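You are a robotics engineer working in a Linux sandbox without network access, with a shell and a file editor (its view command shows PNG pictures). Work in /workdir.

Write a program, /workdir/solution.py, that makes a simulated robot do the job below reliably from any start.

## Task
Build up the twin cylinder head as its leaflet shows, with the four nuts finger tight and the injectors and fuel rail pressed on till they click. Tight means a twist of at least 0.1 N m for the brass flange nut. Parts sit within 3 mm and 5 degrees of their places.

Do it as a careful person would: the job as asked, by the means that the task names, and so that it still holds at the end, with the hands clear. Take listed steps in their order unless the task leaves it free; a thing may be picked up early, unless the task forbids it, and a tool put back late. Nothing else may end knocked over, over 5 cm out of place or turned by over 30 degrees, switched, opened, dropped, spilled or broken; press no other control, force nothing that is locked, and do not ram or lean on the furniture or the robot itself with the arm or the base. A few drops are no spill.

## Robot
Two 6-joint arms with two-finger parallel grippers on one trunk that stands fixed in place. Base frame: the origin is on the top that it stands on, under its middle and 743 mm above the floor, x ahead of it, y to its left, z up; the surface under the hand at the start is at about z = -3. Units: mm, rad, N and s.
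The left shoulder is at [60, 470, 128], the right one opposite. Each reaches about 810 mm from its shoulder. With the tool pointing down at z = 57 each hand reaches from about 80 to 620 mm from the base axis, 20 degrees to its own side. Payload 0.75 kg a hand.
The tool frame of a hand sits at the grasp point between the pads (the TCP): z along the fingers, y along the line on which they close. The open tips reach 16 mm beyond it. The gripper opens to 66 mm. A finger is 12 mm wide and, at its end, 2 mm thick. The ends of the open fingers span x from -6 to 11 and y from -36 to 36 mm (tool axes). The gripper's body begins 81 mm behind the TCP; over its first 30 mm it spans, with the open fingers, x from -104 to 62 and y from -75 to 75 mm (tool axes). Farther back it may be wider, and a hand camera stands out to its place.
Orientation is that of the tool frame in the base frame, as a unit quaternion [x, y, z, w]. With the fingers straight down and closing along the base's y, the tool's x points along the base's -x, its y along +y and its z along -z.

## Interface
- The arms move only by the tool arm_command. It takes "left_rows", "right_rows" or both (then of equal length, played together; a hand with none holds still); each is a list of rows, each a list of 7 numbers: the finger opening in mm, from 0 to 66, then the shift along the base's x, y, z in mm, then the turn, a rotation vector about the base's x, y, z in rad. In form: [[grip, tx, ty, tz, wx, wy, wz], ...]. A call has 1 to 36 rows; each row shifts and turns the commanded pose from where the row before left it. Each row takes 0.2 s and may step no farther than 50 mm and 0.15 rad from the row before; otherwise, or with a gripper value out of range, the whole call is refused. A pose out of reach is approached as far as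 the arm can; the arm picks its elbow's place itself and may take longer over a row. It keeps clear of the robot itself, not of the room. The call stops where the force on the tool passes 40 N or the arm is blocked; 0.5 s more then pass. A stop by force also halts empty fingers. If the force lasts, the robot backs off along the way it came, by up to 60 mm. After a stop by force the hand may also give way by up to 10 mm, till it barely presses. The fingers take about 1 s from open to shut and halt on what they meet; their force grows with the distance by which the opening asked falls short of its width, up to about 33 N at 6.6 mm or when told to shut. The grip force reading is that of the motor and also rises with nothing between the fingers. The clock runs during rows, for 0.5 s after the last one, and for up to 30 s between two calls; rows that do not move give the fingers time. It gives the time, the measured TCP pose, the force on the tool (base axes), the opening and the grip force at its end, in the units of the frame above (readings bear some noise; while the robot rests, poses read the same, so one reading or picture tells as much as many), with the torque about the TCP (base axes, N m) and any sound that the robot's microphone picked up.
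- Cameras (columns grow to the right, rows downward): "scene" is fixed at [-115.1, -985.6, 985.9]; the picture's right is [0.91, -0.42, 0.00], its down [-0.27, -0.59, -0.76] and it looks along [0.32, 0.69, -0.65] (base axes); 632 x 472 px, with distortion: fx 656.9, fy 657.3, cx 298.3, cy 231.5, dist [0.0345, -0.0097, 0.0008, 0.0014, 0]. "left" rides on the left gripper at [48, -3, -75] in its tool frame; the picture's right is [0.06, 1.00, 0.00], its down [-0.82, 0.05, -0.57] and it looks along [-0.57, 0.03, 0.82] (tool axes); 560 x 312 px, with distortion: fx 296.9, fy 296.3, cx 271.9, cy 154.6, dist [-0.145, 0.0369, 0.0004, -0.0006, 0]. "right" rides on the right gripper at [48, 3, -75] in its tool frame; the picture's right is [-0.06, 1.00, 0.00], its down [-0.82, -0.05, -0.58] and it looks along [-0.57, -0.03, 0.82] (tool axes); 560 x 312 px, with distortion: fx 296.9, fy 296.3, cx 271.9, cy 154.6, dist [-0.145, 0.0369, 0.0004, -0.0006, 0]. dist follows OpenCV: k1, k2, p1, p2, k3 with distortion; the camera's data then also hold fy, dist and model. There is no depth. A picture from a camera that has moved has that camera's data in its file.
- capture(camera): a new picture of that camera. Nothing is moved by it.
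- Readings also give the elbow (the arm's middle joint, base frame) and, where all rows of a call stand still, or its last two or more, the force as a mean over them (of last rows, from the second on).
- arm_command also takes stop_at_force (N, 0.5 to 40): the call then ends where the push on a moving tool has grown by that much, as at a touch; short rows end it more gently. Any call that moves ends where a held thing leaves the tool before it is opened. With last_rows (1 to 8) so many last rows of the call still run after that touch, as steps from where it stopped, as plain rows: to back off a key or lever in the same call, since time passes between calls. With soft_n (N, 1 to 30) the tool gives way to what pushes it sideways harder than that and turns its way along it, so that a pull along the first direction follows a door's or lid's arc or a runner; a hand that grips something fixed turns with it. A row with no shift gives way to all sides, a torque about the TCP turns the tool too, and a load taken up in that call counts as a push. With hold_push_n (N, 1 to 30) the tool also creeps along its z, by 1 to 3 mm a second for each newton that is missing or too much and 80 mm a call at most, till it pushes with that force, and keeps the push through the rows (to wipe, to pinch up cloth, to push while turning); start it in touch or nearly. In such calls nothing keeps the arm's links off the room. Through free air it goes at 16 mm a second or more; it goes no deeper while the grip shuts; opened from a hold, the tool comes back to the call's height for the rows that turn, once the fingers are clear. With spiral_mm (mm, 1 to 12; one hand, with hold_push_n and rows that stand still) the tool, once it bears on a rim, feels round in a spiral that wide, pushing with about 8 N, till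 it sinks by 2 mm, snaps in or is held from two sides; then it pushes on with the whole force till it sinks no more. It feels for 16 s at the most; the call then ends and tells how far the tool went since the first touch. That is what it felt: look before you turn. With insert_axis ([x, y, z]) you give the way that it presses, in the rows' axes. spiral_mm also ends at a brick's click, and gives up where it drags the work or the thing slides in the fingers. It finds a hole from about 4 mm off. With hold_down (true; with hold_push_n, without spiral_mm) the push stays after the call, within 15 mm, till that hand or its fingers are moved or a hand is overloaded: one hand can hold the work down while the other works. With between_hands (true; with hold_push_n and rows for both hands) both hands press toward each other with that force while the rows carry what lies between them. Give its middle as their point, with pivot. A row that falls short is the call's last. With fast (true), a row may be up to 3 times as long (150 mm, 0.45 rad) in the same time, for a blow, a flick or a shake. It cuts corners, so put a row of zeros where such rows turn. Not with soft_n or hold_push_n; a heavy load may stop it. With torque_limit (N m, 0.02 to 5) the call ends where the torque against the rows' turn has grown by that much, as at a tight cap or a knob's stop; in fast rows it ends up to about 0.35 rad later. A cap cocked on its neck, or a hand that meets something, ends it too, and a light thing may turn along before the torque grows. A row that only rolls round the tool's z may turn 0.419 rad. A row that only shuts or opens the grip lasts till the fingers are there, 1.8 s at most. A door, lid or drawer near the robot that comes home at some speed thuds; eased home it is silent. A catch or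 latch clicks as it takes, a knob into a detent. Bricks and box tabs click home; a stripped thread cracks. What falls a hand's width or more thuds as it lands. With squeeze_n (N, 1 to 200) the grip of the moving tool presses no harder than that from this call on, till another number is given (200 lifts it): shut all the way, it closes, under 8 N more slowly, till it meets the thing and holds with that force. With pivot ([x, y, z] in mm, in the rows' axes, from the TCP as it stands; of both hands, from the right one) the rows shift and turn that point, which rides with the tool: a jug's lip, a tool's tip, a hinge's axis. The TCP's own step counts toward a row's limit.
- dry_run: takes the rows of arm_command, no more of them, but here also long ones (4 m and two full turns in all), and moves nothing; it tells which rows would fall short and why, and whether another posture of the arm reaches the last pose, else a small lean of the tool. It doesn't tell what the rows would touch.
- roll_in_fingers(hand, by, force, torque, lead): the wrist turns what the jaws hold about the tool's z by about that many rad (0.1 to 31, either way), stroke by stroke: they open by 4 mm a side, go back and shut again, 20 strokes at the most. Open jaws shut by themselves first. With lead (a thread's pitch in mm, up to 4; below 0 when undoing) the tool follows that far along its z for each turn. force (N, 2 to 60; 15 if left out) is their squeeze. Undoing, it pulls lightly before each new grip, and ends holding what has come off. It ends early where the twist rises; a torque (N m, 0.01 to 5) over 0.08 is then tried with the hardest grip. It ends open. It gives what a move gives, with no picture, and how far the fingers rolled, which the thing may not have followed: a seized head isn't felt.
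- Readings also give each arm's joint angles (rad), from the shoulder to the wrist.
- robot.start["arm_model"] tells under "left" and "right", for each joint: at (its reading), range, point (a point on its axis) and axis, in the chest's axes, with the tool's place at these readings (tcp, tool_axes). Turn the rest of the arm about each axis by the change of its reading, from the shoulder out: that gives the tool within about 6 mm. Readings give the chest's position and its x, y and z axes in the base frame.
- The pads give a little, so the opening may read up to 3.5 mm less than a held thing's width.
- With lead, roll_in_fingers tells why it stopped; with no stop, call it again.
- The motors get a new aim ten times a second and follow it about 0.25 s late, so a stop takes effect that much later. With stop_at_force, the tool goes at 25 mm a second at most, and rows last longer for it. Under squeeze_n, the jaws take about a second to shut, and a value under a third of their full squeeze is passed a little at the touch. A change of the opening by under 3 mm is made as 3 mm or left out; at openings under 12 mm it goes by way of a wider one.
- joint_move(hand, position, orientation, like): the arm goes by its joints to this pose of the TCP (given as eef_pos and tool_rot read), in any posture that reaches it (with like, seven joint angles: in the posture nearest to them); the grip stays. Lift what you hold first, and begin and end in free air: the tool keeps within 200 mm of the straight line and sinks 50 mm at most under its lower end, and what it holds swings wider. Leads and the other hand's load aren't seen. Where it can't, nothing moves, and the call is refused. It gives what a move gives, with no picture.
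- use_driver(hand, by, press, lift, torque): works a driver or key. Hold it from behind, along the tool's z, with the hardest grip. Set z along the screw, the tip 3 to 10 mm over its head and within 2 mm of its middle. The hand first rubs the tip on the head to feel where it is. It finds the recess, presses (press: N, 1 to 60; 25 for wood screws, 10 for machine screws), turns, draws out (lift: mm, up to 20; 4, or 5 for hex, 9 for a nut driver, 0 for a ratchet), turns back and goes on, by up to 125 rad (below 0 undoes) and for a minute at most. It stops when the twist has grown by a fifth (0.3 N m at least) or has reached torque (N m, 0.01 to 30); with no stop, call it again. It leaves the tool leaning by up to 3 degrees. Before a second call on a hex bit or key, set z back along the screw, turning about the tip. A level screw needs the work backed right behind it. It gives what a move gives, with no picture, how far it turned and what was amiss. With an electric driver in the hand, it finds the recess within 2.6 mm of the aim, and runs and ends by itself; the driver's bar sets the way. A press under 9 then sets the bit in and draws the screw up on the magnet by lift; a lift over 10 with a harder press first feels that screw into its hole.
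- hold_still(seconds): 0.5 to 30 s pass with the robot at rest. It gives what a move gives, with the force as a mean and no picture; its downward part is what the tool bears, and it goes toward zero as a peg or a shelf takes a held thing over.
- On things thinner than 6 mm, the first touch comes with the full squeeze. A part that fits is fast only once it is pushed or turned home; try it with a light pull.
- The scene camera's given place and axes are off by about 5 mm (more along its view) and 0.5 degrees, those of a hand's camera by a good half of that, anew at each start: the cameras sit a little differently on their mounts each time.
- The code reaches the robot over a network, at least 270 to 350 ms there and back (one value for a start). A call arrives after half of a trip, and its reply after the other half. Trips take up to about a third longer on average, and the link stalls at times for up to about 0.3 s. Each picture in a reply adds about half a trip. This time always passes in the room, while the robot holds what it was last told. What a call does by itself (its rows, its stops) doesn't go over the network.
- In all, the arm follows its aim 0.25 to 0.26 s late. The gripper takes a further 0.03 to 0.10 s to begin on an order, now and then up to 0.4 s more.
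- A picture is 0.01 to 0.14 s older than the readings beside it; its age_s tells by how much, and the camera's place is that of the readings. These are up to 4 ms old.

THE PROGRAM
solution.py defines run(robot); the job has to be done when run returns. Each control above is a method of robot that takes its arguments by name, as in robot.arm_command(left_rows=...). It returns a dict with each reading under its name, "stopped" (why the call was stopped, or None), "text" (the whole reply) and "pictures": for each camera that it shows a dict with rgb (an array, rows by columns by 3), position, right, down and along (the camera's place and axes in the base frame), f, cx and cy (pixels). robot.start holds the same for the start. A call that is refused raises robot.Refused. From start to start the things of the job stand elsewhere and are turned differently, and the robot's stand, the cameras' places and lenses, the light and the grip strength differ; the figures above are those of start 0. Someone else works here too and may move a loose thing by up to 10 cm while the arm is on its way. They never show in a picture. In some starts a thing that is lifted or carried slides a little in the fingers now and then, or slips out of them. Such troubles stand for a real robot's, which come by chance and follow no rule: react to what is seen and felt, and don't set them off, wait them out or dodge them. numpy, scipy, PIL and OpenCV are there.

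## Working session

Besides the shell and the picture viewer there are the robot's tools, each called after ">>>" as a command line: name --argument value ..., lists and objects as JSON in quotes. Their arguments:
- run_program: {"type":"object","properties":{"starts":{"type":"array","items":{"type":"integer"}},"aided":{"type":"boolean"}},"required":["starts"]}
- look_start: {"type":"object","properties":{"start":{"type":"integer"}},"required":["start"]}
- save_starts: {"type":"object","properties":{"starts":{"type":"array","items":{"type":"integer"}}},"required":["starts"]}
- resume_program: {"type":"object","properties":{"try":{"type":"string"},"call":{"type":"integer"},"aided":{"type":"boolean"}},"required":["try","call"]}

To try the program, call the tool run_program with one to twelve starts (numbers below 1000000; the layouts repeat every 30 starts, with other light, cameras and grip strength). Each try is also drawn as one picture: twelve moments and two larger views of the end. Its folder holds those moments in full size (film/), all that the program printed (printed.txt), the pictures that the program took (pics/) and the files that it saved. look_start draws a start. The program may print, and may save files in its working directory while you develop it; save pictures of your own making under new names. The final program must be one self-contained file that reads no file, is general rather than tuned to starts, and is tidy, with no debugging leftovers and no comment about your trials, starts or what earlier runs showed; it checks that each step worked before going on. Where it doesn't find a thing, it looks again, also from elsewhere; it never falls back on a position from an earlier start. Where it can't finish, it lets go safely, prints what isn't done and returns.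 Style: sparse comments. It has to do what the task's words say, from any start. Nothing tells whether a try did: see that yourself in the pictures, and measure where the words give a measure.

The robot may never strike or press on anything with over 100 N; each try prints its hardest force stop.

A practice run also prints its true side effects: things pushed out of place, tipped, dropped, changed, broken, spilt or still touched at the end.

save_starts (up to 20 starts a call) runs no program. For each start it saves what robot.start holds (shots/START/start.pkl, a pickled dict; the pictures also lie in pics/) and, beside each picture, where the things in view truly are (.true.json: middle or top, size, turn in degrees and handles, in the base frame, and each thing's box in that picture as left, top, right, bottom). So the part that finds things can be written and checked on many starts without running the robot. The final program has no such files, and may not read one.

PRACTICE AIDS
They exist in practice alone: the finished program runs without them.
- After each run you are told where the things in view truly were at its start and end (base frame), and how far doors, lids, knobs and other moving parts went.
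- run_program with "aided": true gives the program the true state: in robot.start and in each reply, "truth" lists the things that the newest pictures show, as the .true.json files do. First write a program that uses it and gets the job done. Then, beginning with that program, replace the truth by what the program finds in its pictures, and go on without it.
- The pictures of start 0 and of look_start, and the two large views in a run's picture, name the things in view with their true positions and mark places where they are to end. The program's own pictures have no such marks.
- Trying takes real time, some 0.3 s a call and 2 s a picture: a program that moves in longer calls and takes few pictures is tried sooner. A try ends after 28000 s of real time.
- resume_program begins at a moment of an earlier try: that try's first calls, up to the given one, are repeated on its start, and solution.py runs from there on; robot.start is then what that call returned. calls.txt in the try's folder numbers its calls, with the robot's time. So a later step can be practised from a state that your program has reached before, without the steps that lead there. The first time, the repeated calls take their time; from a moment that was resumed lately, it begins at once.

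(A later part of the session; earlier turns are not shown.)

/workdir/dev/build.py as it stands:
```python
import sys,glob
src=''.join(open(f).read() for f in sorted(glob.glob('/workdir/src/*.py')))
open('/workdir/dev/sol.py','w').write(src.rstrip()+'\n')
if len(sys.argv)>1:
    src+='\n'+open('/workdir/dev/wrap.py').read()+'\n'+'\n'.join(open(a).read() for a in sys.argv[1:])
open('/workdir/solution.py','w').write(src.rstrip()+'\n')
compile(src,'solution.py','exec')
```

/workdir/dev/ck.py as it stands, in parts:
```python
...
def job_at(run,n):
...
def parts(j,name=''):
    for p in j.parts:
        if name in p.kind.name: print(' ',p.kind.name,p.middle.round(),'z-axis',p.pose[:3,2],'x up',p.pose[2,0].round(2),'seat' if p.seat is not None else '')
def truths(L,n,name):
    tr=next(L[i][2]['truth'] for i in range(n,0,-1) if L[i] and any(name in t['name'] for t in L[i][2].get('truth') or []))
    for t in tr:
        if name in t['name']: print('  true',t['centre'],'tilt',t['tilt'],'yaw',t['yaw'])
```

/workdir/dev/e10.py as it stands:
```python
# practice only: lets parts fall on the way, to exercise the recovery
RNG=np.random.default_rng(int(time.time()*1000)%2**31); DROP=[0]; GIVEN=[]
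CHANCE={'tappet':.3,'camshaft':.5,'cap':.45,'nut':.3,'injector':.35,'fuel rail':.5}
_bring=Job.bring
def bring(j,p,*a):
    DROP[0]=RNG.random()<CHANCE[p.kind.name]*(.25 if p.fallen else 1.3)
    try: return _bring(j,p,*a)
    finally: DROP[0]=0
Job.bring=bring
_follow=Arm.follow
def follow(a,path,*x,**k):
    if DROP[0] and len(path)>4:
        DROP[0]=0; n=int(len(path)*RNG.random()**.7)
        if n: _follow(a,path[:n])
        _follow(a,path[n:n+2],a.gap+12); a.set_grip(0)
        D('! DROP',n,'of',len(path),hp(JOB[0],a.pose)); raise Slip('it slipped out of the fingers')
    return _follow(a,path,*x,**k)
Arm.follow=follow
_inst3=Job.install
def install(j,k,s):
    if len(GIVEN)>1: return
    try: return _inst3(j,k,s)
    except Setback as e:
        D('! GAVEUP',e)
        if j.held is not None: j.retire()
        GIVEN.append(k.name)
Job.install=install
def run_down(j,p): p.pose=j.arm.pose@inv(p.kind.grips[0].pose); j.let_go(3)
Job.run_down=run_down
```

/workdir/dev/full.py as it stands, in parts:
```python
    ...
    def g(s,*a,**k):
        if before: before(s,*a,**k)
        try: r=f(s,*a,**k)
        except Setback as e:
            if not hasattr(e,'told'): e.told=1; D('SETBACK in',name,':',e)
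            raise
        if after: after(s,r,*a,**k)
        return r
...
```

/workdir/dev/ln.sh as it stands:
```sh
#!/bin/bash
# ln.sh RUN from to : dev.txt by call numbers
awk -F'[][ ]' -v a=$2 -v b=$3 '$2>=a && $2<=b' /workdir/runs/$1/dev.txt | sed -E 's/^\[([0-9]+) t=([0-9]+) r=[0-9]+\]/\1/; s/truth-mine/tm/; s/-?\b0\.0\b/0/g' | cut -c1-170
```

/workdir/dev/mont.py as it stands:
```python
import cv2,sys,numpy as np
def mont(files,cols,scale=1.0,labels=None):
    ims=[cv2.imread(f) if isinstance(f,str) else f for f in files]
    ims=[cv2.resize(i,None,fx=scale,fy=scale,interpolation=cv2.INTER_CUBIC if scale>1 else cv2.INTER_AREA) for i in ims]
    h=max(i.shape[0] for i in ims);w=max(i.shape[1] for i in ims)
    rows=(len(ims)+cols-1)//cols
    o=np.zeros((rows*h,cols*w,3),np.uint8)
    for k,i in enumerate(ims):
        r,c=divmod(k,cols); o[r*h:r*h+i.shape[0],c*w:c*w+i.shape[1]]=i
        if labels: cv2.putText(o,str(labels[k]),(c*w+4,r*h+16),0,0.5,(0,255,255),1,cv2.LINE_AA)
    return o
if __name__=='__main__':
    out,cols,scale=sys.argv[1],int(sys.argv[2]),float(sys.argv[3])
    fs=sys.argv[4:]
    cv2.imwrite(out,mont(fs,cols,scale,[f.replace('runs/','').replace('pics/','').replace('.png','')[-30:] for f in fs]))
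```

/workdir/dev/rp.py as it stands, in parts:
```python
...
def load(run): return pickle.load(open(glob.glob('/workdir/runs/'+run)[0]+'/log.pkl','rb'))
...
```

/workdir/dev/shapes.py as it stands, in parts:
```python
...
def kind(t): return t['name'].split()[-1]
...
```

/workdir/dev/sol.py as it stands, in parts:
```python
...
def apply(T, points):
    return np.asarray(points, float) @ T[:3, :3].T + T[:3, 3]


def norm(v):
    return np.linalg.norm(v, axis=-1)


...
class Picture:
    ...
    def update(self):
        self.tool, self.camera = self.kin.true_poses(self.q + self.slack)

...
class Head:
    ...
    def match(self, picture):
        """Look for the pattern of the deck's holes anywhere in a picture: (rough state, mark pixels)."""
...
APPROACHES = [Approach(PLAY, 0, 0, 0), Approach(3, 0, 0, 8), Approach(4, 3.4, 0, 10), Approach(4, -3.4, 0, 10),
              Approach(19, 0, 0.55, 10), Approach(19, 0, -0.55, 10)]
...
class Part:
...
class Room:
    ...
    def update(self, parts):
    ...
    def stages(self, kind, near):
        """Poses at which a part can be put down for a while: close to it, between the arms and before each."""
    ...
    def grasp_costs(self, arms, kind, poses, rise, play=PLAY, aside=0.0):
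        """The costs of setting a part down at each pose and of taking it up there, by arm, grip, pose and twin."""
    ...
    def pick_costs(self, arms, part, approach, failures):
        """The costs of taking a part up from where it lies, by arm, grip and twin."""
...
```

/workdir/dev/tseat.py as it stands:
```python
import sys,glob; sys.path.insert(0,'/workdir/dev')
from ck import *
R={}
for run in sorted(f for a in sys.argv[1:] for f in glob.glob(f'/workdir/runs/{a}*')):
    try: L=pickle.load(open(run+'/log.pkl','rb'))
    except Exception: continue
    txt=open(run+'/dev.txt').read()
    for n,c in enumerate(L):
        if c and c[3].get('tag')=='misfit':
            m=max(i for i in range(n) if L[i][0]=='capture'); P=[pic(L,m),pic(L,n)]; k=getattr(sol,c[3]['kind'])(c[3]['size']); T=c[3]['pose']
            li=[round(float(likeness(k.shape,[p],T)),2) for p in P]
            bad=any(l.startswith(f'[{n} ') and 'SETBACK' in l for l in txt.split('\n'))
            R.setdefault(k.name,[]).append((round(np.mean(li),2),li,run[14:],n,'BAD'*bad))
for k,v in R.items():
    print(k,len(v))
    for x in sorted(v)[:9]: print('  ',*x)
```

```bash
cd /workdir; sed -i 's/^def run_down(j,p): p.pose/def run_down(j,p): j.arm.set_grip(25); j.sight_nut(p); p.pose/; s/(.25 if p.fallen else 1.3)/(.05 if p.fallen else 1.4)/' dev/e10.py
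python3 dev/build.py dev/full.py dev/e10.py
```

```text
(no output)
```

>>> run_program --starts '[180,181,182,185,187,188]' --aided true

```text
start 180: the program ran to its end; ended at 2709 s after 1178 calls; force stops 0; side effects: none; picture: runs/045_start180/film.png
truly, at the start (base frame, mm): shimmed tappet middle [328.0, 348.0, 9.0], turned -4.0 degrees; shimmed tappet middle [476.0, 69.0, 9.0], turned 150.0 degrees; shimmed tappet middle [554.0, -4.0, 9.0], turned 99.0 degrees; camshaft middle [310.0, 269.0, 18.0], turned 177.0 degrees; cam bearing cap middle [432.0, -459.0, 6.0], turned 152.0 degrees; cam bearing cap middle [507.0, -66.0, 6.0], turned 95.0 degrees; brass flange nut middle [369.0, -331.0, 3.0], turned -41.0 degrees; brass flange nut middle [415.0, -243.0, 3.0], turned -48.0 degrees; brass flange nut middle [340.0, -208.0, 3.0], turned 121.0 degrees; brass flange nut middle [394.0, -284.0, 3.0], turned -56.0 degrees; port injector middle [251.0, -73.0, 6.0], turned -22.0 degrees; port injector middle [83.0, -242.0, 6.0], turned -38.0 degrees; fuel rail middle [513.0, -175.0, 7.0], turned -32.0 degrees; cylinder head leaflet middle [691.0, -72.0, 123.0], turned -88.0 degrees; long lead boot middle [293.0, 432.0, 7.0], turned 1.0 degrees; long lead boot middle [335.0, 441.0, 7.0], turned 1.0 degrees
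truly, at the end (base frame, mm): shimmed tappet middle [369.0, -66.0, 71.0], turned 80.0 degrees; shimmed tappet middle [370.0, -102.0, 71.0], turned -143.0 degrees; camshaft middle [368.0, -27.0, 99.0], turned -89.0 degrees; cam bearing cap middle [371.0, -135.0, 109.0], turned -89.0 degrees; brass flange nut middle [393.0, -135.0, 129.0], turned 137.0 degrees; brass flange nut middle [349.0, -136.0, 129.0], turned 141.0 degrees; port injector middle [294.0, -86.0, 56.0], turned -89.0 degrees; port injector middle [292.0, -9.0, 56.0], turned -90.0 degrees; fuel rail middle [297.0, -47.0, 90.0], turned -89.0 degrees; long lead boot middle [335.0, 441.0, 7.0], turned 1.0 degrees; long lead boot middle [293.0, 432.0, 7.0], turned 1.0 degrees; long lead boot middle [251.0, 439.0, 7.0], turned 1.0 degrees; long lead boot middle [209.0, 430.0, 7.0], turned 1.0 degrees
The cylinder head is built up.

start 181: the program ran to its end; ended at 2576 s after 1100 calls; force stops 0; side effects: none; picture: runs/045_start181/film.png
truly, at the start (base frame, mm): shimmed tappet middle [527.0, 321.0, 3.0], turned -158.0 degrees; shimmed tappet middle [200.0, 104.0, 3.0], turned -23.0 degrees; shimmed tappet middle [414.0, 484.0, 3.0], turned -172.0 degrees; shimmed tappet middle [473.0, 175.0, 3.0], turned -23.0 degrees; camshaft middle [396.0, 269.0, 28.0], turned 173.0 degrees; cam bearing cap middle [455.0, 112.0, 0.0], turned -152.0 degrees; cam bearing cap middle [262.0, -254.0, 0.0], turned -16.0 degrees; brass flange nut middle [313.0, -209.0, -3.0], turned 27.0 degrees; brass flange nut middle [359.0, -230.0, -3.0], turned -28.0 degrees; brass flange nut middle [246.0, -184.0, -3.0], turned -65.0 degrees; brass flange nut middle [109.0, 42.0, -3.0], turned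 35.0 degrees; port injector middle [359.0, -167.0, 0.0], turned -104.0 degrees; port injector middle [484.0, -10.0, 0.0], turned 106.0 degrees; fuel rail middle [265.0, -348.0, 1.0], turned -12.0 degrees; cylinder head leaflet middle [647.0, 12.0, 133.0], turned -97.0 degrees
truly, at the end (base frame, mm): shimmed tappet middle [323.0, -4.0, 64.0], turned -107.0 degrees; shimmed tappet middle [327.0, 31.0, 64.0], turned -22.0 degrees; shimmed tappet middle [336.0, 105.0, 64.0], turned 57.0 degrees; shimmed tappet middle [332.0, 70.0, 64.0], turned -175.0 degrees; camshaft middle [332.0, 69.0, 91.0], turned -97.0 degrees; cam bearing cap middle [318.0, -37.0, 101.0], turned 83.0 degrees; cam bearing cap middle [340.0, 138.0, 101.0], turned 83.0 degrees; brass flange nut middle [297.0, -34.0, 122.0], turned 92.0 degrees; brass flange nut middle [340.0, -39.0, 122.0], turned -32.0 degrees; brass flange nut middle [361.0, 135.0, 122.0], turned 162.0 degrees; brass flange nut middle [319.0, 140.0, 122.0], turned 159.0 degrees; port injector middle [260.0, 97.0, 49.0], turned -98.0 degrees; port injector middle [251.0, 22.0, 49.0], turned -99.0 degrees; fuel rail middle [260.0, 59.0, 83.0], turned -97.0 degrees; long lead boot middle [323.0, 534.0, 1.0], turned -7.0 degrees; long lead boot middle [365.0, 537.0, 1.0], turned -7.0 degrees
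The cylinder head is built up.

start 182: the program ran to its end; ended at 2747 s after 1207 calls; force stops 0; side effects: none; picture: runs/045_start182/film.png
truly, at the start (base frame, mm): shimmed tappet middle [506.0, 406.0, 4.0], turned -123.0 degrees; shimmed tappet middle [182.0, 192.0, 4.0], turned 123.0 degrees; shimmed tappet middle [530.0, 166.0, 4.0], turned -166.0 degrees; shimmed tappet middle [288.0, 217.0, 4.0], turned -100.0 degrees; camshaft middle [437.0, 183.0, 16.0], turned -92.0 degrees; cam bearing cap middle [481.0, -103.0, 0.0], turned 100.0 degrees; cam bearing cap middle [417.0, -26.0, 0.0], turned 157.0 degrees; brass flange nut middle [132.0, -7.0, -3.0], turned 8.0 degrees; brass flange nut middle [171.0, -3.0, -3.0], turned 156.0 degrees; brass flange nut middle [138.0, -169.0, -3.0], turned -90.0 degrees; brass flange nut middle [208.0, -137.0, -3.0], turned -141.0 degrees; port injector middle [281.0, -130.0, 0.0], turned 165.0 degrees; port injector middle [576.0, -252.0, 0.0], turned 152.0 degrees; fuel rail middle [175.0, -285.0, 1.0], turned -9.0 degrees; cylinder head leaflet middle [653.0, 16.0, 124.0], turned -95.0 degrees
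truly, at the end (base frame, mm): shimmed tappet middle [330.0, -13.0, 68.0], turned 104.0 degrees; shimmed tappet middle [333.0, 24.0, 68.0], turned -126.0 degrees; shimmed tappet middle [340.0, 102.0, 68.0], turned -39.0 degrees; shimmed tappet middle [337.0, 65.0, 68.0], turned -127.0 degrees; camshaft middle [337.0, 63.0, 97.0], turned -95.0 degrees; cam bearing cap middle [344.0, 136.0, 106.0], turned 85.0 degrees; cam bearing cap middle [326.0, -48.0, 106.0], turned 85.0 degrees; brass flange nut middle [349.0, -50.0, 129.0], turned -93.0 degrees; brass flange nut middle [304.0, -45.0, 129.0], turned 92.0 degrees; brass flange nut middle [366.0, 135.0, 129.0], turned 43.0 degrees; brass flange nut middle [321.0, 139.0, 129.0], turned -80.0 degrees; port injector middle [261.0, 91.0, 52.0], turned -96.0 degrees; port injector middle [254.0, 12.0, 52.0], turned -95.0 degrees; fuel rail middle [262.0, 51.0, 87.0], turned -95.0 degrees; long lead boot middle [312.0, 527.0, 1.0], turned -5.0 degrees; long lead boot middle [355.0, 532.0, 1.0], turned -5.0 degrees
The cylinder head is built up.

start 185: the program ran to its end; ended at 3237 s after 1313 calls; force stops 2, the hardest at 44 N; side effects: ch tappet1 was dropped, not set down; ch cap1 was dropped, not set down; ch camshaft was dropped, not set down; ch cap0 was dropped, not set down; ch tappet2 was dropped, not set down; picture: runs/045_start185/film.png
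truly, at the start (base frame, mm): shimmed tappet middle [340.0, 358.0, 11.0], turned -15.0 degrees; shimmed tappet middle [597.0, 391.0, 11.0], turned 122.0 degrees; shimmed tappet middle [141.0, 110.0, 11.0], turned 55.0 degrees; shimmed tappet middle [657.0, 244.0, 11.0], turned 87.0 degrees; camshaft middle [491.0, 173.0, 21.0], turned 83.0 degrees; cam bearing cap middle [495.0, -21.0, 7.0], turned -62.0 degrees; cam bearing cap middle [383.0, -175.0, 7.0], turned 88.0 degrees; brass flange nut middle [112.0, -18.0, 4.0], turned -117.0 degrees; brass flange nut middle [241.0, -301.0, 4.0], turned -112.0 degrees; brass flange nut middle [520.0, -237.0, 4.0], turned -49.0 degrees; port injector middle [475.0, -127.0, 7.0], turned 69.0 degrees; port injector middle [318.0, -143.0, 7.0], turned -4.0 degrees; fuel rail middle [106.0, -201.0, 8.0], turned 75.0 degrees; cylinder head leaflet middle [656.0, -22.0, 127.0], turned -90.0 degrees
truly, at the end (base frame, mm): shimmed tappet middle [336.0, 102.0, 80.0], turned -15.0 degrees; shimmed tappet middle [335.0, -25.0, 80.0], turned 13.0 degrees; shimmed tappet middle [335.0, 16.0, 80.0], turned -87.0 degrees; shimmed tappet middle [336.0, 61.0, 80.0], turned 11.0 degrees; camshaft middle [336.0, 60.0, 112.0], turned -91.0 degrees; cam bearing cap middle [334.0, -62.0, 123.0], turned -90.0 degrees; cam bearing cap middle [337.0, 140.0, 123.0], turned -91.0 degrees; brass flange nut middle [359.0, -63.0, 145.0], turned 24.0 degrees; brass flange nut middle [312.0, 139.0, 145.0], turned -143.0 degrees; brass flange nut middle [310.0, -62.0, 145.0], turned -91.0 degrees; brass flange nut middle [361.0, 139.0, 145.0], turned -138.0 degrees; port injector middle [346.0, -233.0, 12.0], turned 29.0 degrees; port injector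 middle [251.0, 82.0, 63.0], turned -91.0 degrees; fuel rail middle [425.0, 89.0, 63.0], turned 175.0 degrees; long lead boot middle [316.0, 525.0, 7.0], turned -1.0 degrees; long lead boot middle [274.0, 518.0, 7.0], turned -1.0 degrees
The cylinder head is built up.

start 187: the program ran to its end; ended at 2309 s after 961 calls; force stops 1, the hardest at 40 N; side effects: none; picture: runs/045_start187/film.png
truly, at the start (base frame, mm): shimmed tappet middle [160.0, 180.0, 6.0], turned -149.0 degrees; shimmed tappet middle [594.0, 338.0, 6.0], turned -62.0 degrees; shimmed tappet middle [519.0, 43.0, 6.0], turned 35.0 degrees; shimmed tappet middle [143.0, 296.0, 6.0], turned -88.0 degrees; camshaft middle [480.0, 295.0, 17.0], turned 83.0 degrees; cam bearing cap middle [487.0, -76.0, 2.0], turned 36.0 degrees; cam bearing cap middle [521.0, -163.0, 2.0], turned 8.0 degrees; brass flange nut middle [205.0, 50.0, -1.0], turned 75.0 degrees; brass flange nut middle [147.0, -18.0, -1.0], turned 34.0 degrees; brass flange nut middle [518.0, 129.0, -1.0], turned 165.0 degrees; port injector middle [132.0, -148.0, 2.0], turned -85.0 degrees; port injector middle [558.0, -257.0, 2.0], turned -50.0 degrees; fuel rail middle [210.0, -63.0, 4.0], turned -96.0 degrees; cylinder head leaflet middle [661.0, 73.0, 127.0], turned -88.0 degrees; long lead boot middle [256.0, 535.0, 2.0], turned 2.0 degrees
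truly, at the end (base frame, mm): shimmed tappet middle [345.0, 36.0, 76.0], turned 162.0 degrees; shimmed tappet middle [343.0, 82.0, 76.0], turned 4.0 degrees; shimmed tappet middle [341.0, 123.0, 76.0], turned -25.0 degrees; shimmed tappet middle [347.0, -4.0, 76.0], turned 47.0 degrees; camshaft middle [343.0, 79.0, 108.0], turned -88.0 degrees; cam bearing cap middle [340.0, 160.0, 118.0], turned 93.0 degrees; cam bearing cap middle [349.0, -41.0, 118.0], turned -86.0 degrees; brass flange nut middle [315.0, 159.0, 142.0], turned 160.0 degrees; brass flange nut middle [364.0, 161.0, 142.0], turned 165.0 degrees; brass flange nut middle [324.0, -43.0, 142.0], turned -30.0 degrees; port injector middle [257.0, 99.0, 59.0], turned -88.0 degrees; port injector middle [261.0, 13.0, 59.0], turned -89.0 degrees; fuel rail middle [264.0, 56.0, 98.0], turned -88.0 degrees; long lead boot middle [298.0, 545.0, 2.0], turned 2.0 degrees; long lead boot middle [256.0, 535.0, 2.0], turned 2.0 degrees; long lead boot middle [214.0, 541.0, 2.0], turned 2.0 degrees
The cylinder head is built up.

start 188: the program ran to its end; ended at 2855 s after 1211 calls; force stops 1, the hardest at 50 N; side effects: ig lead3 well was pushed out of place; picture: runs/045_start188/film.png
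truly, at the start (base frame, mm): shimmed tappet middle [470.0, -91.0, 5.0], turned -121.0 degrees; shimmed tappet middle [373.0, 268.0, 5.0], turned -86.0 degrees; shimmed tappet middle [144.0, 204.0, 5.0], turned -49.0 degrees; shimmed tappet middle [301.0, 259.0, 5.0], turned -80.0 degrees; camshaft middle [368.0, 90.0, 30.0], turned -176.0 degrees; cam bearing cap middle [360.0, -385.0, 1.0], turned -152.0 degrees; cam bearing cap middle [294.0, -459.0, 1.0], turned 9.0 degrees; brass flange nut middle [176.0, -60.0, -1.0], turned -148.0 degrees; brass flange nut middle [510.0, -171.0, -1.0], turned 147.0 degrees; brass flange nut middle [470.0, -281.0, -1.0], turned -172.0 degrees; brass flange nut middle [417.0, -320.0, -1.0], turned -81.0 degrees; port injector middle [264.0, -311.0, 1.0], turned -121.0 degrees; port injector middle [595.0, -329.0, 1.0], turned 85.0 degrees; fuel rail middle [473.0, -484.0, 3.0], turned 162.0 degrees; firing order chart middle [592.0, 602.0, 115.0], turned -86.0 degrees; long lead boot middle [286.0, 347.0, 2.0], turned 4.0 degrees
truly, at the end (base frame, mm): shimmed tappet middle [340.0, -80.0, 67.0], turned -99.0 degrees; shimmed tappet middle [342.0, -117.0, 67.0], turned 152.0 degrees; shimmed tappet middle [348.0, -193.0, 67.0], turned 117.0 degrees; shimmed tappet middle [345.0, -157.0, 67.0], turned 97.0 degrees; camshaft middle [342.0, -119.0, 95.0], turned -86.0 degrees; cam bearing cap middle [338.0, -47.0, 105.0], turned 93.0 degrees; cam bearing cap middle [350.0, -227.0, 105.0], turned 94.0 degrees; brass flange nut middle [359.0, -46.0, 126.0], turned -35.0 degrees; brass flange nut middle [372.0, -225.0, 126.0], turned 69.0 degrees; brass flange nut middle [315.0, -49.0, 126.0], turned 151.0 degrees; brass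 flange nut middle [328.0, -228.0, 126.0], turned -48.0 degrees; port injector middle [265.0, -104.0, 52.0], turned -87.0 degrees; port injector middle [271.0, -180.0, 52.0], turned -86.0 degrees; fuel rail middle [272.0, -142.0, 86.0], turned 94.0 degrees; long lead boot middle [288.0, 353.0, 2.0], turned 32.0 degrees; long lead boot middle [246.0, 346.0, 3.0], turned 53.0 degrees
The cylinder head is built up.
```

```bash
cd /workdir; python3 dev/sm.py 045 | sed -E 's/ (m\.[0-9]+\/z-?[0-3]\/r[0-3]\([0-3]\)|snap|seek0|~)//g' | cut -c1-2200
```

```text
045_start180 [369.0 -47.1 72.6 0.9 95.3] pics 29 missing [0, 0, 0, 0, 0, 0]
 82 tap: R0g0 98! DROP 4  e.84/0(0) R0g0 | 145 tap: L8g0s R0g0 [165 spot : gone] e.74/0(0) R3g1 | 212 tap: L1g2 228! DROP 6  e.89/0(0) L1g3 | 277 tap: R11g7s [280 spot : gone] e.80/0(0) R14g6s e.31/0(0) [365 carry : gone] e.73/0(0) L5g1 | 405 cam: L11g41s 423! DROP 20  e.49/10(9) L10g34s e.50/43(43) R2g33 m.40/z-1/r6(5) [502 inspect : it doesn't sit right] R6g30 530F | 548 cap: R7g24 561! DROP 25  | 570 cap: R3g23 586! DROP 39  | 595 nut: R8g0s L0g0 633!   5 (left ) held thing left tool [633 press : it slipped out of the fingers] | 643 nut: R8g0s L0g0 682! DROP 18  e.65/92(92) R9g0s R8g0s 718! DROP 15  e.70/0(0) L6g0 | 764 nut: R5g0 R9g2s R5g0 R10g2s R5g0 R10g2s R5g0 R10g2s 801! DROP 5  e.78/0(0) R1g0 | 848 nut: L112g13s e.67/95(95) L21g8s e.65/0(0) R0g0 | 932 inj: R19g85s R4g4 R3g4 | 989 inj: R23g170s R1g2 1028! DROP 55  m.07/z3/r8(70) [1036 inspect : gone] e.55/70(70) L36g320s 1065F R1g2 R22g0 | 1110 fue: R7g64 1124! DROP 12  e.72/0(0) R2g76 end 1178 t2709 r2243
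045_start181 [330.8 48.4 66.0 -7.2 93.3] pics 28 missing [0, 0, 0, 0, 0, 0]
 82 tap: L0g0 [87 spot : gone] e.91/0(0) L3g0 118! DROP 15  e.76/0(0) L3g0 148! DROP 30  e.79/0(0) L3g0 181!   14 (left ) held thing left tool  e.84/0(0) L3g0 | 224 tap: L0g0 | 248 tap: L0g0 | 274 tap: L1g0 | 300 cam: L0g40 315! DROP 12  e.50/54(52) L2g30 | 361 cap: L1g20 373! DROP 13  m.26/z-1/r0(None) [381 inspect : gone] e.69/180() R7g20s 405!   6 (right ) held thing left tool [405 pick : it slipped out of the fingers] R7g20s [411 spot : gone] e.76/90() R26g59s e.82/90() R25g59s e.85/0() L3g20 m.53/z-1/r1(None) | 502 cap: L53g54s e.73/90(90) L26g59s 538! DROP 17  e.75/180(180) L51g55s e.75/90(90) L26g62s e.89/0(0) R0g20 | 635 nut: L5g0 L6g0 | 666 nut: R7g0s L0g0 | 716 nut: R0g0 735! DROP 14  e.73/0(0) R0g0 | 776 nut: R0g0 | 801 inj: R14g133s L1g3 | 856 inj: R23g143s R13g132s L1g3 912!   6 (left ) held thing left tool [912 pick : it slipped out of the fingers] m.50/z2/r109(0) [920 inspect : it doesn't sit right] L1g3 934! DROP 24  m.02/z13/r8(0) [942 inspect : gone] e.56/90(90) L18g85s L1g3 | 1006 fue: R13g66s 1019! DROP 6  e.79/180(180) R32g144s e.69/97(97) L5g68 end 1100 t2576 r2240
045_start182 [330.3 40.7 69.0 -5.7 98.0] pics 28 missing [0, 0, 0, 0, 0, 0]
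 82 tap: L0g1 | 110 tap: L0g0 | 131 tap: L1g0 | 152 tap: L6g4 | 178 cam: L1g45 193! DROP 13  m.37/z-1/r26(27) [202 inspect : it doesn't sit right] L1g39 216! DROP 13  m.33/z-1/r22(23) [225 inspect : it doesn't sit right] L1g38 240! DROP 13  m.30/z-0/r23(25) [249 inspect : it doesn't sit right] L1g38 268! DROP 1  m.12/z-1/r10(9) [277 inspect : it doesn't sit right] L0g40 | 308 cap: R8g20s 323! DROP 5  e.77/0(0) R8g20s e.77/0(0) L0g20 | 394 cap: R13g30 | 426 nut: L0g0 442! DROP 58  [449 sight_nut : it wasn't where it should b] e.43/95(92) L0g0 484! DROP 32  [491 sight_nut : it wasn't where it should b] e.24/82(far) e.14/104(far) e.18/101(far) e.34/73(far) R7g0s L0g0 599! DROP 4  e.75/0(0) L0g0 | 645 nut: R7g0s L0g0 | 691 nut: L45g13s L44g13s [705 grasp : not close on it ] L49g12s [711 spot : gone] e.34/105(far) L57g13s e.60/101(100) R30g8s e.72/0(0) R0g0 | 800 nut: L60g14s L46g17s L48g17s L58g17s [820 grasp : not close on it ] L69g17s [826 spot : gone] e.49/10(0) L11g5s e.75/0(0) R0g0 | 892 inj: R23g142s 906! DROP 49  e.54/90(90) L14g195s L2g5 L3g2 | 975 inj: R23g142s R13g132s 1006! DROP 15  e.63/91(90) R72g307s [1031 pick : not get round it] R79g306s e.56/90(90) R14g134s L1g2 | 1110 fue: R14g61 1124! DROP 12  e.79/180(180) L33g145s e.80/97(97) L5g68 end 1207 t2747 r2228
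045_start185 [334.8 41.4 84.2 -0.2 106.5] pics 29 missing [0, 0, 0, 0, 0, 0]
 82 tap: L1g2 100! DROP 10  e.90/0(0) L1g2 | 143 tap: L0g0 156! DROP 14  e.63/0(0) L0g0 188! DROP 18  m.32/z-2/r1(None) [196 inspect : gone] e.38/0() L0g0 m.49/z1/r1(None) | 234 tap: L2g4 m.49/z1/r1(None) | 261 tap: R5g7 [276 grasp : not close on it ] R7g5 m.24/z2/r1(180) | 309 cam: L15g45s 327! DROP 27  e.54/9(9) L0g40 | 377 cap: R9g22s 390! DROP 7  e.70/90(90) R11g25s 424! DROP 13  e.54/129(128) R26g51s e.82/90(90) L25g62s e.90/0(0) L0g20 503!   6 (left ) held thing left tool [503 pick : it slipped out of the fingers] L0g20 | 534 cap: R27g59s e.92/0(0) R0g20 573!   5 (right ) held thing left tool  e.89/0(0) R0g20 606! DROP 7  e.85/0(0) R12g20 [632 pick : not get round it] R15g25 [643 pick : not get round it] R19g24 | 679 nut: L1g0 693! DROP 8  e.61/91(95) R8g0s L0g0 | 762 nut: R8g0s L0g0 801! DROP 11  e.58/0(0) R9g2s L0g0 | 865 nut: L19g3s e.77/0(0) R0g0 | 916 nut: R25g8s e.74/0(0) R0g0 | 967 inj: R13g132s R23g143s 988! DROP 11  e.40/90(90) R16g131s [1018 grasp : not close on it ] R19g180s [1035 grasp : not close on it ] R23g130s [1051 grasp : not close on it ] R25g277s R27g93s R25g149s [1066 pick : not get round it] R30g202s [1072 spot : gone] e.53/90(90) R33g156s R35g212s R31g212s e.56/90(90) R24g280s L8g3 | 1170 inj: [1170 choose : it is out of reach] [1170 choose : it is out of reach] [1170 choose : it is out of reach] [1170 choose : it is out of reach] [1170 choose : it is out of reach] [1170 choose : it is out of reach] [1170 choose : it is out of reach] [1170 choose : it is out of reach] [1170 choose : it is out of reach] [1170 choose : it is out of reach] [1170 choose : it is out of reach] [1170 choose : it is out of reach] [1170 install : injector: it is out of reach] 1170! GAVEUP injector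 it is out of reach | 1170 fue: L9g72 m.02/z1/r1(168) [1196 inspect : gone] e.32/43(far) L165g19s L156g78 L159g19s 1237!   1 (left ) force on tool passed its limit at 42  [1237 pick : the arm was blocked] L164g78 L171g78 1246!   5 (left ) force on tool passed its limit at 44  [1246 pick : the arm was blocked] L174g76 [1252 spot : gone] e.46/44(far) L36g72 [1274 spot : gone] e.49/46(far) L32g90s [1295 spot : gone] e.49/100(far) [1312 choose : it is out of reach] [1312
045_start187 [342.3 58.4 78.0 2.5 107.0] pics 28 missing [0, 0, 0, 0, 0, 0]
 82 tap: L1g1 94! DROP 17  [102 inspect : gone] e.63/1(0) L8g1s e.88/0(0) L1g2 | 166 tap: L0g0 | 189 tap: L2g2 [191 spot : gone] e.86/0(0) L3g0 | 231 tap: L3g5 245! DROP 25  e.78/0(0) R3g7 | 288 cam: L2g40 303! DROP 26  e.52/26(26) L1g40 | 348 cap: R10g20s L0g20 381! DROP 1  e.73/0(0) L0g20 | 426 cap: R5g24 | 456 nut: L0g0 | 482 nut: L1g0 494! DROP 57  [501 sight_nut : it wasn't where it should b] e.29/51(far) L6g0 L5g0 | 547 nut: R0g0 | 576 nut: L214g13s L184g6s L164g7s L156g10s L159g10s L168g7s L44g11s L63g10s L78g10s L159g10s L162g7s L76g10s 610!   1 (left ) force on tool passed its limit at 40  [612 grasp : not close on it ] L82g10s L167g7s [620 spot : gone] e.23/80(far) e.00/0(far) e.32/75(far) e.13/164(far) e.57/52(far) L143g13s [667 spot : gone] e.27/76(110) e.13/92(far) e.16/74(far) e.56/101(far) [738 choose : it is out of reach] [738 choose : it is out of reach] [738 choose : it is out of reach] [738 choose : it is out of reach] [738 choose : it is out of reach] [738 choose : it is out of reach] [738 choose : it is out of reach] [738 choose : it is out of reach] [738 choose : it is out of reach] [738 install : nut: it is out of reach] 738! GAVEUP nut it is out of reach | 738 inj: R13g137s 748!   6 (right ) held thing left tool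 [748 pick : it slipped out of the fingers] R13g137s L1g5 | 812 inj: R14g137s 825! DROP 18  e.57/90(90) R14g139s R2g3 | 892 fue: L13g66s 906! DROP 30  e.78/97(97) L11g71 end 961 t2309 r1996
045_start188 [344.9 -136.0 69.5 4.4 95.1] pics 25 missing [0, 0, 0, 0, 0, 0]
 80 tap: R0g0 95! DROP 22  m.00/z-2/r1(90) [103 inspect : gone] e.64/90(90) L7g0s R0g0 | 165 tap: L8g0s 178! DROP 10  e.90/0(0) R1g2 | 218 tap: L8g0s R0g0 m.52/z9/r11(7) [261 inspect : it doesn't sit right] R10g0s 278! DROP 13  e.89/0(0) R3g0 | 317 tap: R20g10s e.53/90(90) R18g10s e.52/90(90) R18g10s e.51/90(90) R18g10s e.54/90(90) R18g10s e.47/90(90) R15g8s R13g8s R15g8s R13g8s R15g8s e.91/0(0) R0g0 | 482 cam: L8g41s 499! DROP 12  e.50/158(157) L25g0s e.44/161(164) L22g4s e.47/159(161) L22g19s [578 bring : it slid too far in the fingers] 587!   5 (left ) force on tool passed its limit at 50  [587 let_go : the arm was blocked] L25g4s e.50/143(142) L17g18s e.43/38(38) R5g33 | 666 cap: R0g20 | 690 cap: R0g20 702! DROP 17  | 710 nut: R0g0 725! DROP 7  e.75/0(0) R0g0 | 771 nut: R0g0 | 795 nut: R1g0 R0g0 810! DROP 14  e.74/0(0) R1g0 | 855 nut: R5g0 871! DROP 4  e.60/95(95) R46g12s e.49/101(99) R25g11s e.69/0(0) R0g0 | 965 inj: R12g137s R1g2 | 1017 inj: R26g160s R12g134s 1051! DROP 57  m.51/z0/r115(0) [1059 inspect : it doesn't sit right] R1g3 1071! DROP 22  m.09/z7/r8(0) [1080 inspect : gone] e.58/90(90) R12g124s R1g2 | 1146 fue: R4g67 1158! DROP 16  e.77/97(97) R4g67 end 1211 t2854 r2453
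```

```bash
cd /workdir; dev/ln.sh 045_start185 967 1010 | grep -v feel; cat > /tmp/a.py <<'EOF'
import sys; sys.path.insert(0,'/workdir/dev')
from ck import *
j=job_at('045_start185',1170); parts(j,'inj')
L=pickle.load(open('/workdir/runs/045_start185/log.pkl','rb')); truths(L,1100,'inj')
L=pickle.load(open('/workdir/runs/045_start187/log.pkl','rb')); 
for n in (510,512,514,630,700): truths(L,n,'nut'); print()
EOF
python3 /tmp/a.py; dev/ln.sh 045_start187 494 522;  dev/ln.sh 045_start187 620 738 | grep -E "found|examine"
```

```text
967 DONE nut
967 == install injector [-75.0 40.0 -51.7]
967 plan right cost 13 grip 132 from [318.6 -139.6 9.7] (6.0, 0, 0) stage [255.0 84.3 31.3]
969  spot 0.25 [1.3 8.5 0.5] z 0.4 tm [7.1 8.1 -3.2] tilt 90 yaw 67.0
969 plan right cost 13 grip 132 from [319.9 -131.1 10.2] (6.0, 0, 0) stage [255.0 84.3 31.3]
971  spot 0.23 [-0.1 1.3 -0.1] z 0.3 tm [7.2 6.7 -3.1] tilt 90 yaw 67.0
973  spot 0.19 [0.9 4.4 1.3] z 1.4 tm [6.3 2.3 -4.4] tilt 90 yaw 67.0
973 plan right cost 23 grip 143 from [475.5 -122.2 9.7] (6.0, 0, 0) stage [410.3 -220.5 9.8]
975  spot 0.62 [0.9 -0.5 -0.3] z -0.4 tm [-1.4 -4.2 -2.5] tilt 90 yaw 69.0
977  spot 0.55 [0.2 0 -0.2] z -0.6 tm [-1.6 -4.2 -2.2] tilt 90 yaw 69.0
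984  grasp 0.54 gap -0.8 [0.4 -0.2 0][0.3 -0.1 0.1] at [100.1 -146.8 -69.8] tm [-0.6 -4.4 -2.5] tilt 90 yaw 69.0
988 ! DROP 11 of 47 [117.7 -184.2 39.5]
988 SETBACK in travel : it slipped out of the fingers
1000  found 0.30@373,-152/0 0.17@339,-133/-0
1005  examine 0.40/90 tumbled 0.50/90 [29.9 -180.6 -69.9] tm [5.0 -3.9 2.3] tilt 90 yaw -179.0
1005 seek injector [459.5 -155.3 126.3] missing 0 [366.0 -151.1 9.7] up 0
1005 plan right cost 16 grip 131 from [366.0 -151.1 9.7] (6.0, 0, 0) stage [255.0 84.3 31.3]
1007  spot 0.37 [0.4 0.8 0.3] z 0.2 tm [4.6 -4.6 1.9] tilt 90 yaw -179.0
1009  spot 0.42 [0 1.0 -0.5] z -0.3 tm [4.7 -5.7 2.4] tilt 90 yaw -179.0
  injector [ 347. -228.   14.] z-axis [-0.48  0.87  0.  ] x up 0.98 
  injector [251.  84.  65.] z-axis [-0. -0.  1.] x up -0.0 seat
  true [358.0, -152.0, 12.0] tilt 90 yaw 172.0
  true [316.0, -121.0, 7.0] tilt 90 yaw 74.0
  true [367.0, 182.0, 85.0] tilt 110 yaw 26.0
  true [315.0, 159.0, 142.0] tilt 0 yaw 160.0
  true [518.0, 129.0, -1.0] tilt 0 yaw 165.0
  true [268.0, -259.0, -1.0] tilt 0 yaw 100.0

  true [367.0, 182.0, 85.0] tilt 110 yaw 26.0
  true [315.0, 159.0, 142.0] tilt 0 yaw 160.0
  true [518.0, 129.0, -1.0] tilt 0 yaw 165.0
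  true [268.0, -259.0, -1.0] tilt 0 yaw 100.0

  true [367.0, 182.0, 85.0] tilt 110 yaw 26.0
  true [315.0, 159.0, 142.0] tilt 0 yaw 160.0
  true [518.0, 129.0, -1.0] tilt 0 yaw 165.0

  true [367.0, 182.0, 85.0] tilt 110 yaw 26.0
  true [315.0, 159.0, 142.0] tilt 0 yaw 160.0
  true [364.0, 161.0, 142.0] tilt 0 yaw 165.0
  true [324.0, -43.0, 142.0] tilt 0 yaw -30.0

  true [367.0, 182.0, 85.0] tilt 110 yaw 26.0
  true [315.0, 159.0, 142.0] tilt 0 yaw 160.0
  true [364.0, 161.0, 142.0] tilt 0 yaw 165.0
  true [324.0, -43.0, 142.0] tilt 0 yaw -30.0

494 ! DROP 57 of 62 [17.3 101.0 126.5]
494 SETBACK in travel : it slipped out of the fingers
501 SETBACK in sight_nut : it wasn't where it should be
513  found 0.46@342,216/-0
518  examine 0.29/51 tumbled 0.29/51 [26.2 128.3 -68.2] tm [2.7 -14.6 80.0] tilt 110 yaw 26.0
518 seek nut [363.2 155.4 204.1] missing 0 [364.3 196.6 5.0] up 0.6
518 plan left cost 6 grip 0 from [516.1 127.7 -1.3] (6.0, 0, 0) SEAT
521  spot 0.86 [0.1 0.6 -0.2] z -0.2 tm [1.8 0.7 0.5] tilt 0 yaw 165.0
521 plan left cost 5 grip 0 from [516.2 128.3 -1.5] (6.0, 0, 0) SEAT
632  found 0.47@341,217/-0 0.17@404,170/-1
637  examine 0.23/80 tumbled 0.23/80 [25.5 130.7 -68.9] tm [3.5 -17.2 80.7] tilt 110 yaw 26.0
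641  examine 0.00/0 tumbled 0.00/180 [45.0 96.4 -74.2] tm [-19.0 18.5 86.3] tilt 110 yaw 26.0
641  found 0.09@468,282/-0 0.47@366,181/0
645  examine 0.32/75 tumbled 0.32/75 [27.0 109.6 -16.6] tm [0.9 5.2 24.8] tilt 110 yaw 26.0
656  found 0.22@348,208/-0 0.17@404,170/-1 0.17@411,127/-0
661  examine 0.13/164 tumbled 0.13/164 [47.3 78.6 -66.0] tm [-22.3 37.4 77.6] tilt 110 yaw 26.0
665  examine 0.57/52 tumbled 0.57/52 [31.9 133.5 -61.9] tm [-3.2 -20.5 73.2] tilt 110 yaw 26.0
679  found 0.16@349,207/-0
679  found 0.45@366,181/0
684  examine 0.27/76 tumbled 0.27/76 [25.6 109.4 -11.1] tm [2.4 5.6 18.8] tilt 110 yaw 26.0
694  found 0.19@241,723/-0 0.18@415,83/-0 0.14@404,198/-1 0.10@243,588/1
698  examine 0.13/92 tumbled 0.13/92 [-63.7 643.9 -74.8] tm [122.7 -561.4 87.0] tilt 110 yaw 26.0
702  examine 0.16/74 tumbled 0.16/74 [80.7 14.7 -87.8] tm [-60.9 104.1 100.9] tilt 110 yaw 26.0
702  found 0.06@314,106/0 0.09@480,275/0
733  found 0.14@404,198/-1
733  found 0.05@306,128/-1
733  found 0.37@178,-562/-0 0.31@670,-541/-0 0.30@553,-548/-0 0.19@581,-15/-0 0.17@697,275/-0 0.17@592,-56/1
738  examine 0.56/101 tumbled 0.59/99 [-183.3 -578.5 -73.1] tm [141.7 727.3 142.1] tilt 0 yaw 160.0
```

```bash
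cd /workdir; cat > dev/tspot.py <<'EOF'
import sys,glob,re,pickle,numpy as np,collections
sys.path.insert(0,'/workdir/dev'); import sol
R=collections.defaultdict(list); K={}
for run in sorted(f for a in sys.argv[1:] for f in glob.glob(f'/workdir/runs/{a}*')):
    try: L=pickle.load(open(run+'/log.pkl','rb'))
    except Exception: continue
    first=True; ex=False
    for l in open(run+'/dev.txt'):
        if '] plan' in l: first=True
        if ' examine ' in l: ex=True
        if ' grasp ' in l or '== install' in l: ex=False
        m=re.match(r'\[(\d+) .*\]  spot (\S+) ',l)
        if not m: continue
        n=int(m[1]); c=L[n][3]; T=c['pose']; k=K.get((c['kind'],c['size'])) or K.setdefault((c['kind'],c['size']),getattr(sol,c['kind'])(c['size']))
        mid=sol.apply(T,k.shape.middle); tr=[t for t in L[n][2].get('truth') or [] if t['name'].endswith(k.name)]
        if not tr: continue
        t=min(tr,key=lambda t:np.linalg.norm(t['centre']-mid)); d=np.linalg.norm(t['centre']-mid)
        ax=T[:3,k.long_axis]; dy=(np.degrees(np.arctan2(ax[1],ax[0]))-t['yaw']+45)%90-45 if k.name in('injector','cap','fuel rail','camshaft') and abs(ax[2])<.5 else 0
        R[k.name,first,ex].append((float(m[2]),d>18 or abs(dy)>10,run[14:17]+'_'+run[-3:],n,round(d),round(dy))); first=False
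for key in sorted(R):
    v=sorted(R[key]); g=[x for x in v if not x[1]]; b=[x for x in v if x[1]]
    print(key,len(g),'good:',' '.join(f'{x[0]}' for x in g[:7]),[x[2:4] for x in g[:2]],'BAD:',' '.join(f'{x[0]}({x[2]}@{x[3]} {x[4]},{x[5]})' for x in b[:5]))
EOF
python3 dev/tspot.py 039 040 042 043 044 045
```

```text
('camshaft', False, False) 67 good: 0.38 0.39 0.42 0.43 0.43 0.44 0.44 [('040_174', 229), ('045_180', 510)] BAD: 
('camshaft', False, True) 25 good: 0.4 0.42 0.42 0.44 0.45 0.47 0.47 [('045_188', 640), ('042_163', 420)] BAD: 
('camshaft', True, False) 87 good: 0.3 0.36 0.36 0.38 0.4 0.4 0.41 [('040_174', 249), ('040_174', 251)] BAD: 
('camshaft', True, True) 25 good: 0.37 0.4 0.43 0.43 0.44 0.44 0.44 [('042_160', 395), ('042_160', 370)] BAD: 
('cap', False, False) 86 good: 0.51 0.55 0.55 0.57 0.57 0.61 0.62 [('044_184', 259), ('045_182', 313)] BAD: 0.69(045_185@539 3,18)
('cap', False, True) 30 good: 0.53 0.53 0.54 0.66 0.69 0.7 0.77 [('045_182', 346), ('045_182', 369)] BAD: 0.71(043_167@177 8,34)
('cap', True, False) 86 good: 0.59 0.7 0.7 0.7 0.74 0.78 0.84 [('045_180', 573), ('040_186', 321)] BAD: 0.88(045_185@537 3,18)
('cap', True, True) 30 good: 0.63 0.77 0.79 0.81 0.87 0.87 0.87 [('043_167', 114), ('042_160', 601)] BAD: 0.86(043_167@175 8,34)
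('fuel rail', False, False) 46 good: 0.75 0.76 0.77 0.77 0.78 0.78 0.79 [('044_183', 748), ('044_177', 804)] BAD: 
('fuel rail', False, True) 42 good: 0.65 0.7 0.7 0.71 0.71 0.71 0.71 [('042_165', 905), ('045_181', 1041)] BAD: 0.18(045_185@1234 35,0)
('fuel rail', True, False) 46 good: 0.64 0.74 0.74 0.8 0.8 0.8 0.81 [('042_160', 1030), ('039_149', 865)] BAD: 
('fuel rail', True, True) 42 good: 0.69 0.7 0.7 0.72 0.72 0.72 0.72 [('043_171', 559), ('045_181', 1039)] BAD: 0.13(045_185@1272 43,0) 0.15(045_185@1293 43,0) 0.19(045_185@1230 41,0) 0.2(045_185@1245 42,0) 0.21(045_185@1232 42,0)
('injector', False, False) 186 good: 0.17 0.36 0.38 0.39 0.39 0.39 0.4 [('045_185', 1063), ('040_168', 747)] BAD: 0.19(045_185@973 8,21)
('injector', False, True) 30 good: 0.33 0.42 0.45 0.51 0.51 0.51 0.52 [('045_185', 1098), ('045_185', 1009)] BAD: 
('injector', True, False) 236 good: 0.25 0.27 0.31 0.35 0.36 0.36 0.37 [('045_185', 1057), ('045_185', 1061)] BAD: 0.23(045_185@971 10,17) 0.25(045_185@969 11,19)
('injector', True, True) 63 good: 0.3 0.31 0.33 0.37 0.39 0.47 0.5 [('045_185', 1096), ('045_185', 1092)] BAD: 
('nut', False, False) 180 good: 0.46 0.47 0.55 0.56 0.61 0.62 0.64 [('042_164', 1473), ('042_165', 570)] BAD: 0.1(045_182@811 122,0) 0.14(045_182@697 134,0) 0.19(045_187@605 89,0)
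('nut', False, True) 42 good: 0.42 0.45 0.55 0.59 0.6 0.62 0.62 [('045_182', 846), ('042_165', 624)] BAD: 
('nut', True, False) 270 good: 0.43 0.45 0.45 0.47 0.49 0.49 0.5 [('039_147', 415), ('042_160', 809)] BAD: 0.1(045_182@807 122,0) 0.11(045_187@581 83,0) 0.11(045_187@583 87,0) 0.11(045_187@601 89,0) 0.12(045_182@809 122,0)
('nut', True, True) 53 good: 0.4 0.43 0.45 0.54 0.56 0.57 0.59 [('045_182', 844), ('042_163', 652)] BAD: 
('tappet', False, False) 168 good: 0.18 0.27 0.28 0.29 0.3 0.31 0.32 [('044_179', 86), ('040_186', 135)] BAD: 
('tappet', False, True) 61 good: 0.24 0.28 0.28 0.29 0.32 0.33 0.37 [('045_188', 438), ('042_164', 566)] BAD: 
('tappet', True, False) 172 good: 0.32 0.4 0.41 0.42 0.46 0.48 0.5 [('045_185', 282), ('040_150', 84)] BAD: 0.31(042_164@991 234,0) 0.33(042_164@984 234,0) 0.35(042_164@982 235,0)
('tappet', True, True) 68 good: 0.31 0.32 0.32 0.39 0.43 0.43 0.44 [('042_164', 1050), ('042_164', 729)] BAD: 
```

```bash
cd /workdir; cat > /tmp/a.py <<'EOF'
import sys; sys.path.insert(0,'/workdir/dev')
from ck import *
j=job_at('045_start185',1170); p=[p for p in j.parts if p.kind.name=='injector' and p.seat is None][0]; k=p.kind
j.room.update([q for q in j.parts if q is not p]); print(p.pose,j.head.bench)
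c=j.room.pick_costs(j.arms,p,APPROACHES[0],[]); print([(a,g,round(c[a,g,0])) for a,g in np.argwhere(c[...,0]<np.inf).tolist()],len(k.grips))
st=j.room.stages(k,p.middle); d,t=j.room.grasp_costs(j.arms,k,st,30); print([(g,round(d[:,g].min())) for g in range(280,len(k.grips)) if d[:,g].min()<np.inf])
EOF
python3 /tmp/a.py; dev/ln.sh 045_start185 1072 1125 | grep -v feel;  python3 dev/rp.py 4 300 045_start185 1090 1092 1096 1098
```

```text
[[   0.18    0.86   -0.48  363.14]
 [   0.1     0.47    0.87 -259.68]
 [   0.98   -0.21    0.      9.85]
 [   0.      0.      0.      1.  ]] -1.5230538967488343
[(1, 298, 109), (1, 299, 110), (1, 312, 7), (1, 313, 7), (1, 314, 67), (1, 315, 67), (1, 317, 79)] 334
[(280, 67), (281, 67), (282, 6), (283, 6), (284, 6), (285, 6), (286, 89), (287, 89), (288, 87), (289, 87), (290, 89), (291, 89), (292, 103), (296, 136), (297, 136), (302, 7), (303, 7), (304, 6), (305, 6), (306, 7), (307, 7), (308, 8), (309, 8), (318, 89), (319, 89), (320, 87), (321, 87), (322, 89), (323, 89), (324, 103), (328, 136), (329, 136)]
1072 SETBACK in spot : it wasn't where it should be
1085  found 0.48@319,-124/0
1090  examine 0.53/90 tumbled 0.62/90 [-15.9 -149.4 -69.4] tm [-1.3 -3.2 -3.3] tilt 90 yaw 74.0
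1090 seek injector [298.0 -159.9 64.2] missing 0 [317.3 -117.8 10.3] up 0
1090 plan right cost 33 grip 156 from [355.1 -144.2 9.4] (6.0, 0, 0) stage [345.5 -214.7 9.8]
1092  spot 0.31 [2.1 4.9 0.3] z -0.2 tm [0.8 -12.7 2.3] tilt 90 yaw 172.0
1092 plan right cost 35 grip 212 from [357.2 -139.3 9.7] (6.0, 0, 0) stage [328.5 -196.6 9.8]
1094  spot 0.33 [-2.5 -10.2 -0.2] z -0.4 tm [3.3 -2.6 2.4] tilt 90 yaw 172.0
1094 plan right cost 31 grip 212 from [354.7 -149.4 9.6] (6.0, 0, 0) stage [328.5 -196.6 9.8]
1096  spot 0.30 [-0.2 -0.1 -0.1] z -0.4 tm [3.5 -2.5 2.5] tilt 90 yaw 172.0
1098  spot 0.33 [0.1 -0.2 -0.3] z -0.7 tm [3.4 -2.3 2.8] tilt 90 yaw 172.0
1103  grasp 0.25 gap -1.6 [0.1 0.1 -1.3][0.1 0 0.3] at [18.1 -212.5 -70.1] tm [3.2 -2.5 2.3] tilt 90 yaw 171.0
1116  examine 0.56/90 tumbled 0.56/90 [12.2 -253.1 -65.6] tm [-0.8 -4.7 -2.3] tilt 90 yaw 29.0
1116 plan right cost 24 grip 280 from [317.3 -117.8 10.3] (6.0, 0, 0) stage [255.0 84.3 31.3]
1118  spot 0.47 [-1.5 0.2 -0.3] z 0.3 tm [-0.7 -3.4 -3.1] tilt 90 yaw 73.0
1120  spot 0.57 [-0.4 0 0] z 0.2 tm [-0.3 -3.5 -3.0] tilt 90 yaw 73.0
1125  grasp 0.46 gap -1.0 [-1.5 -0.2 0.7][-0.4 0.1 -0.1] at [-52.6 -144.5 -69.2] tm [-0.5 -3.3 -3.3] tilt 89 yaw 76.0
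```

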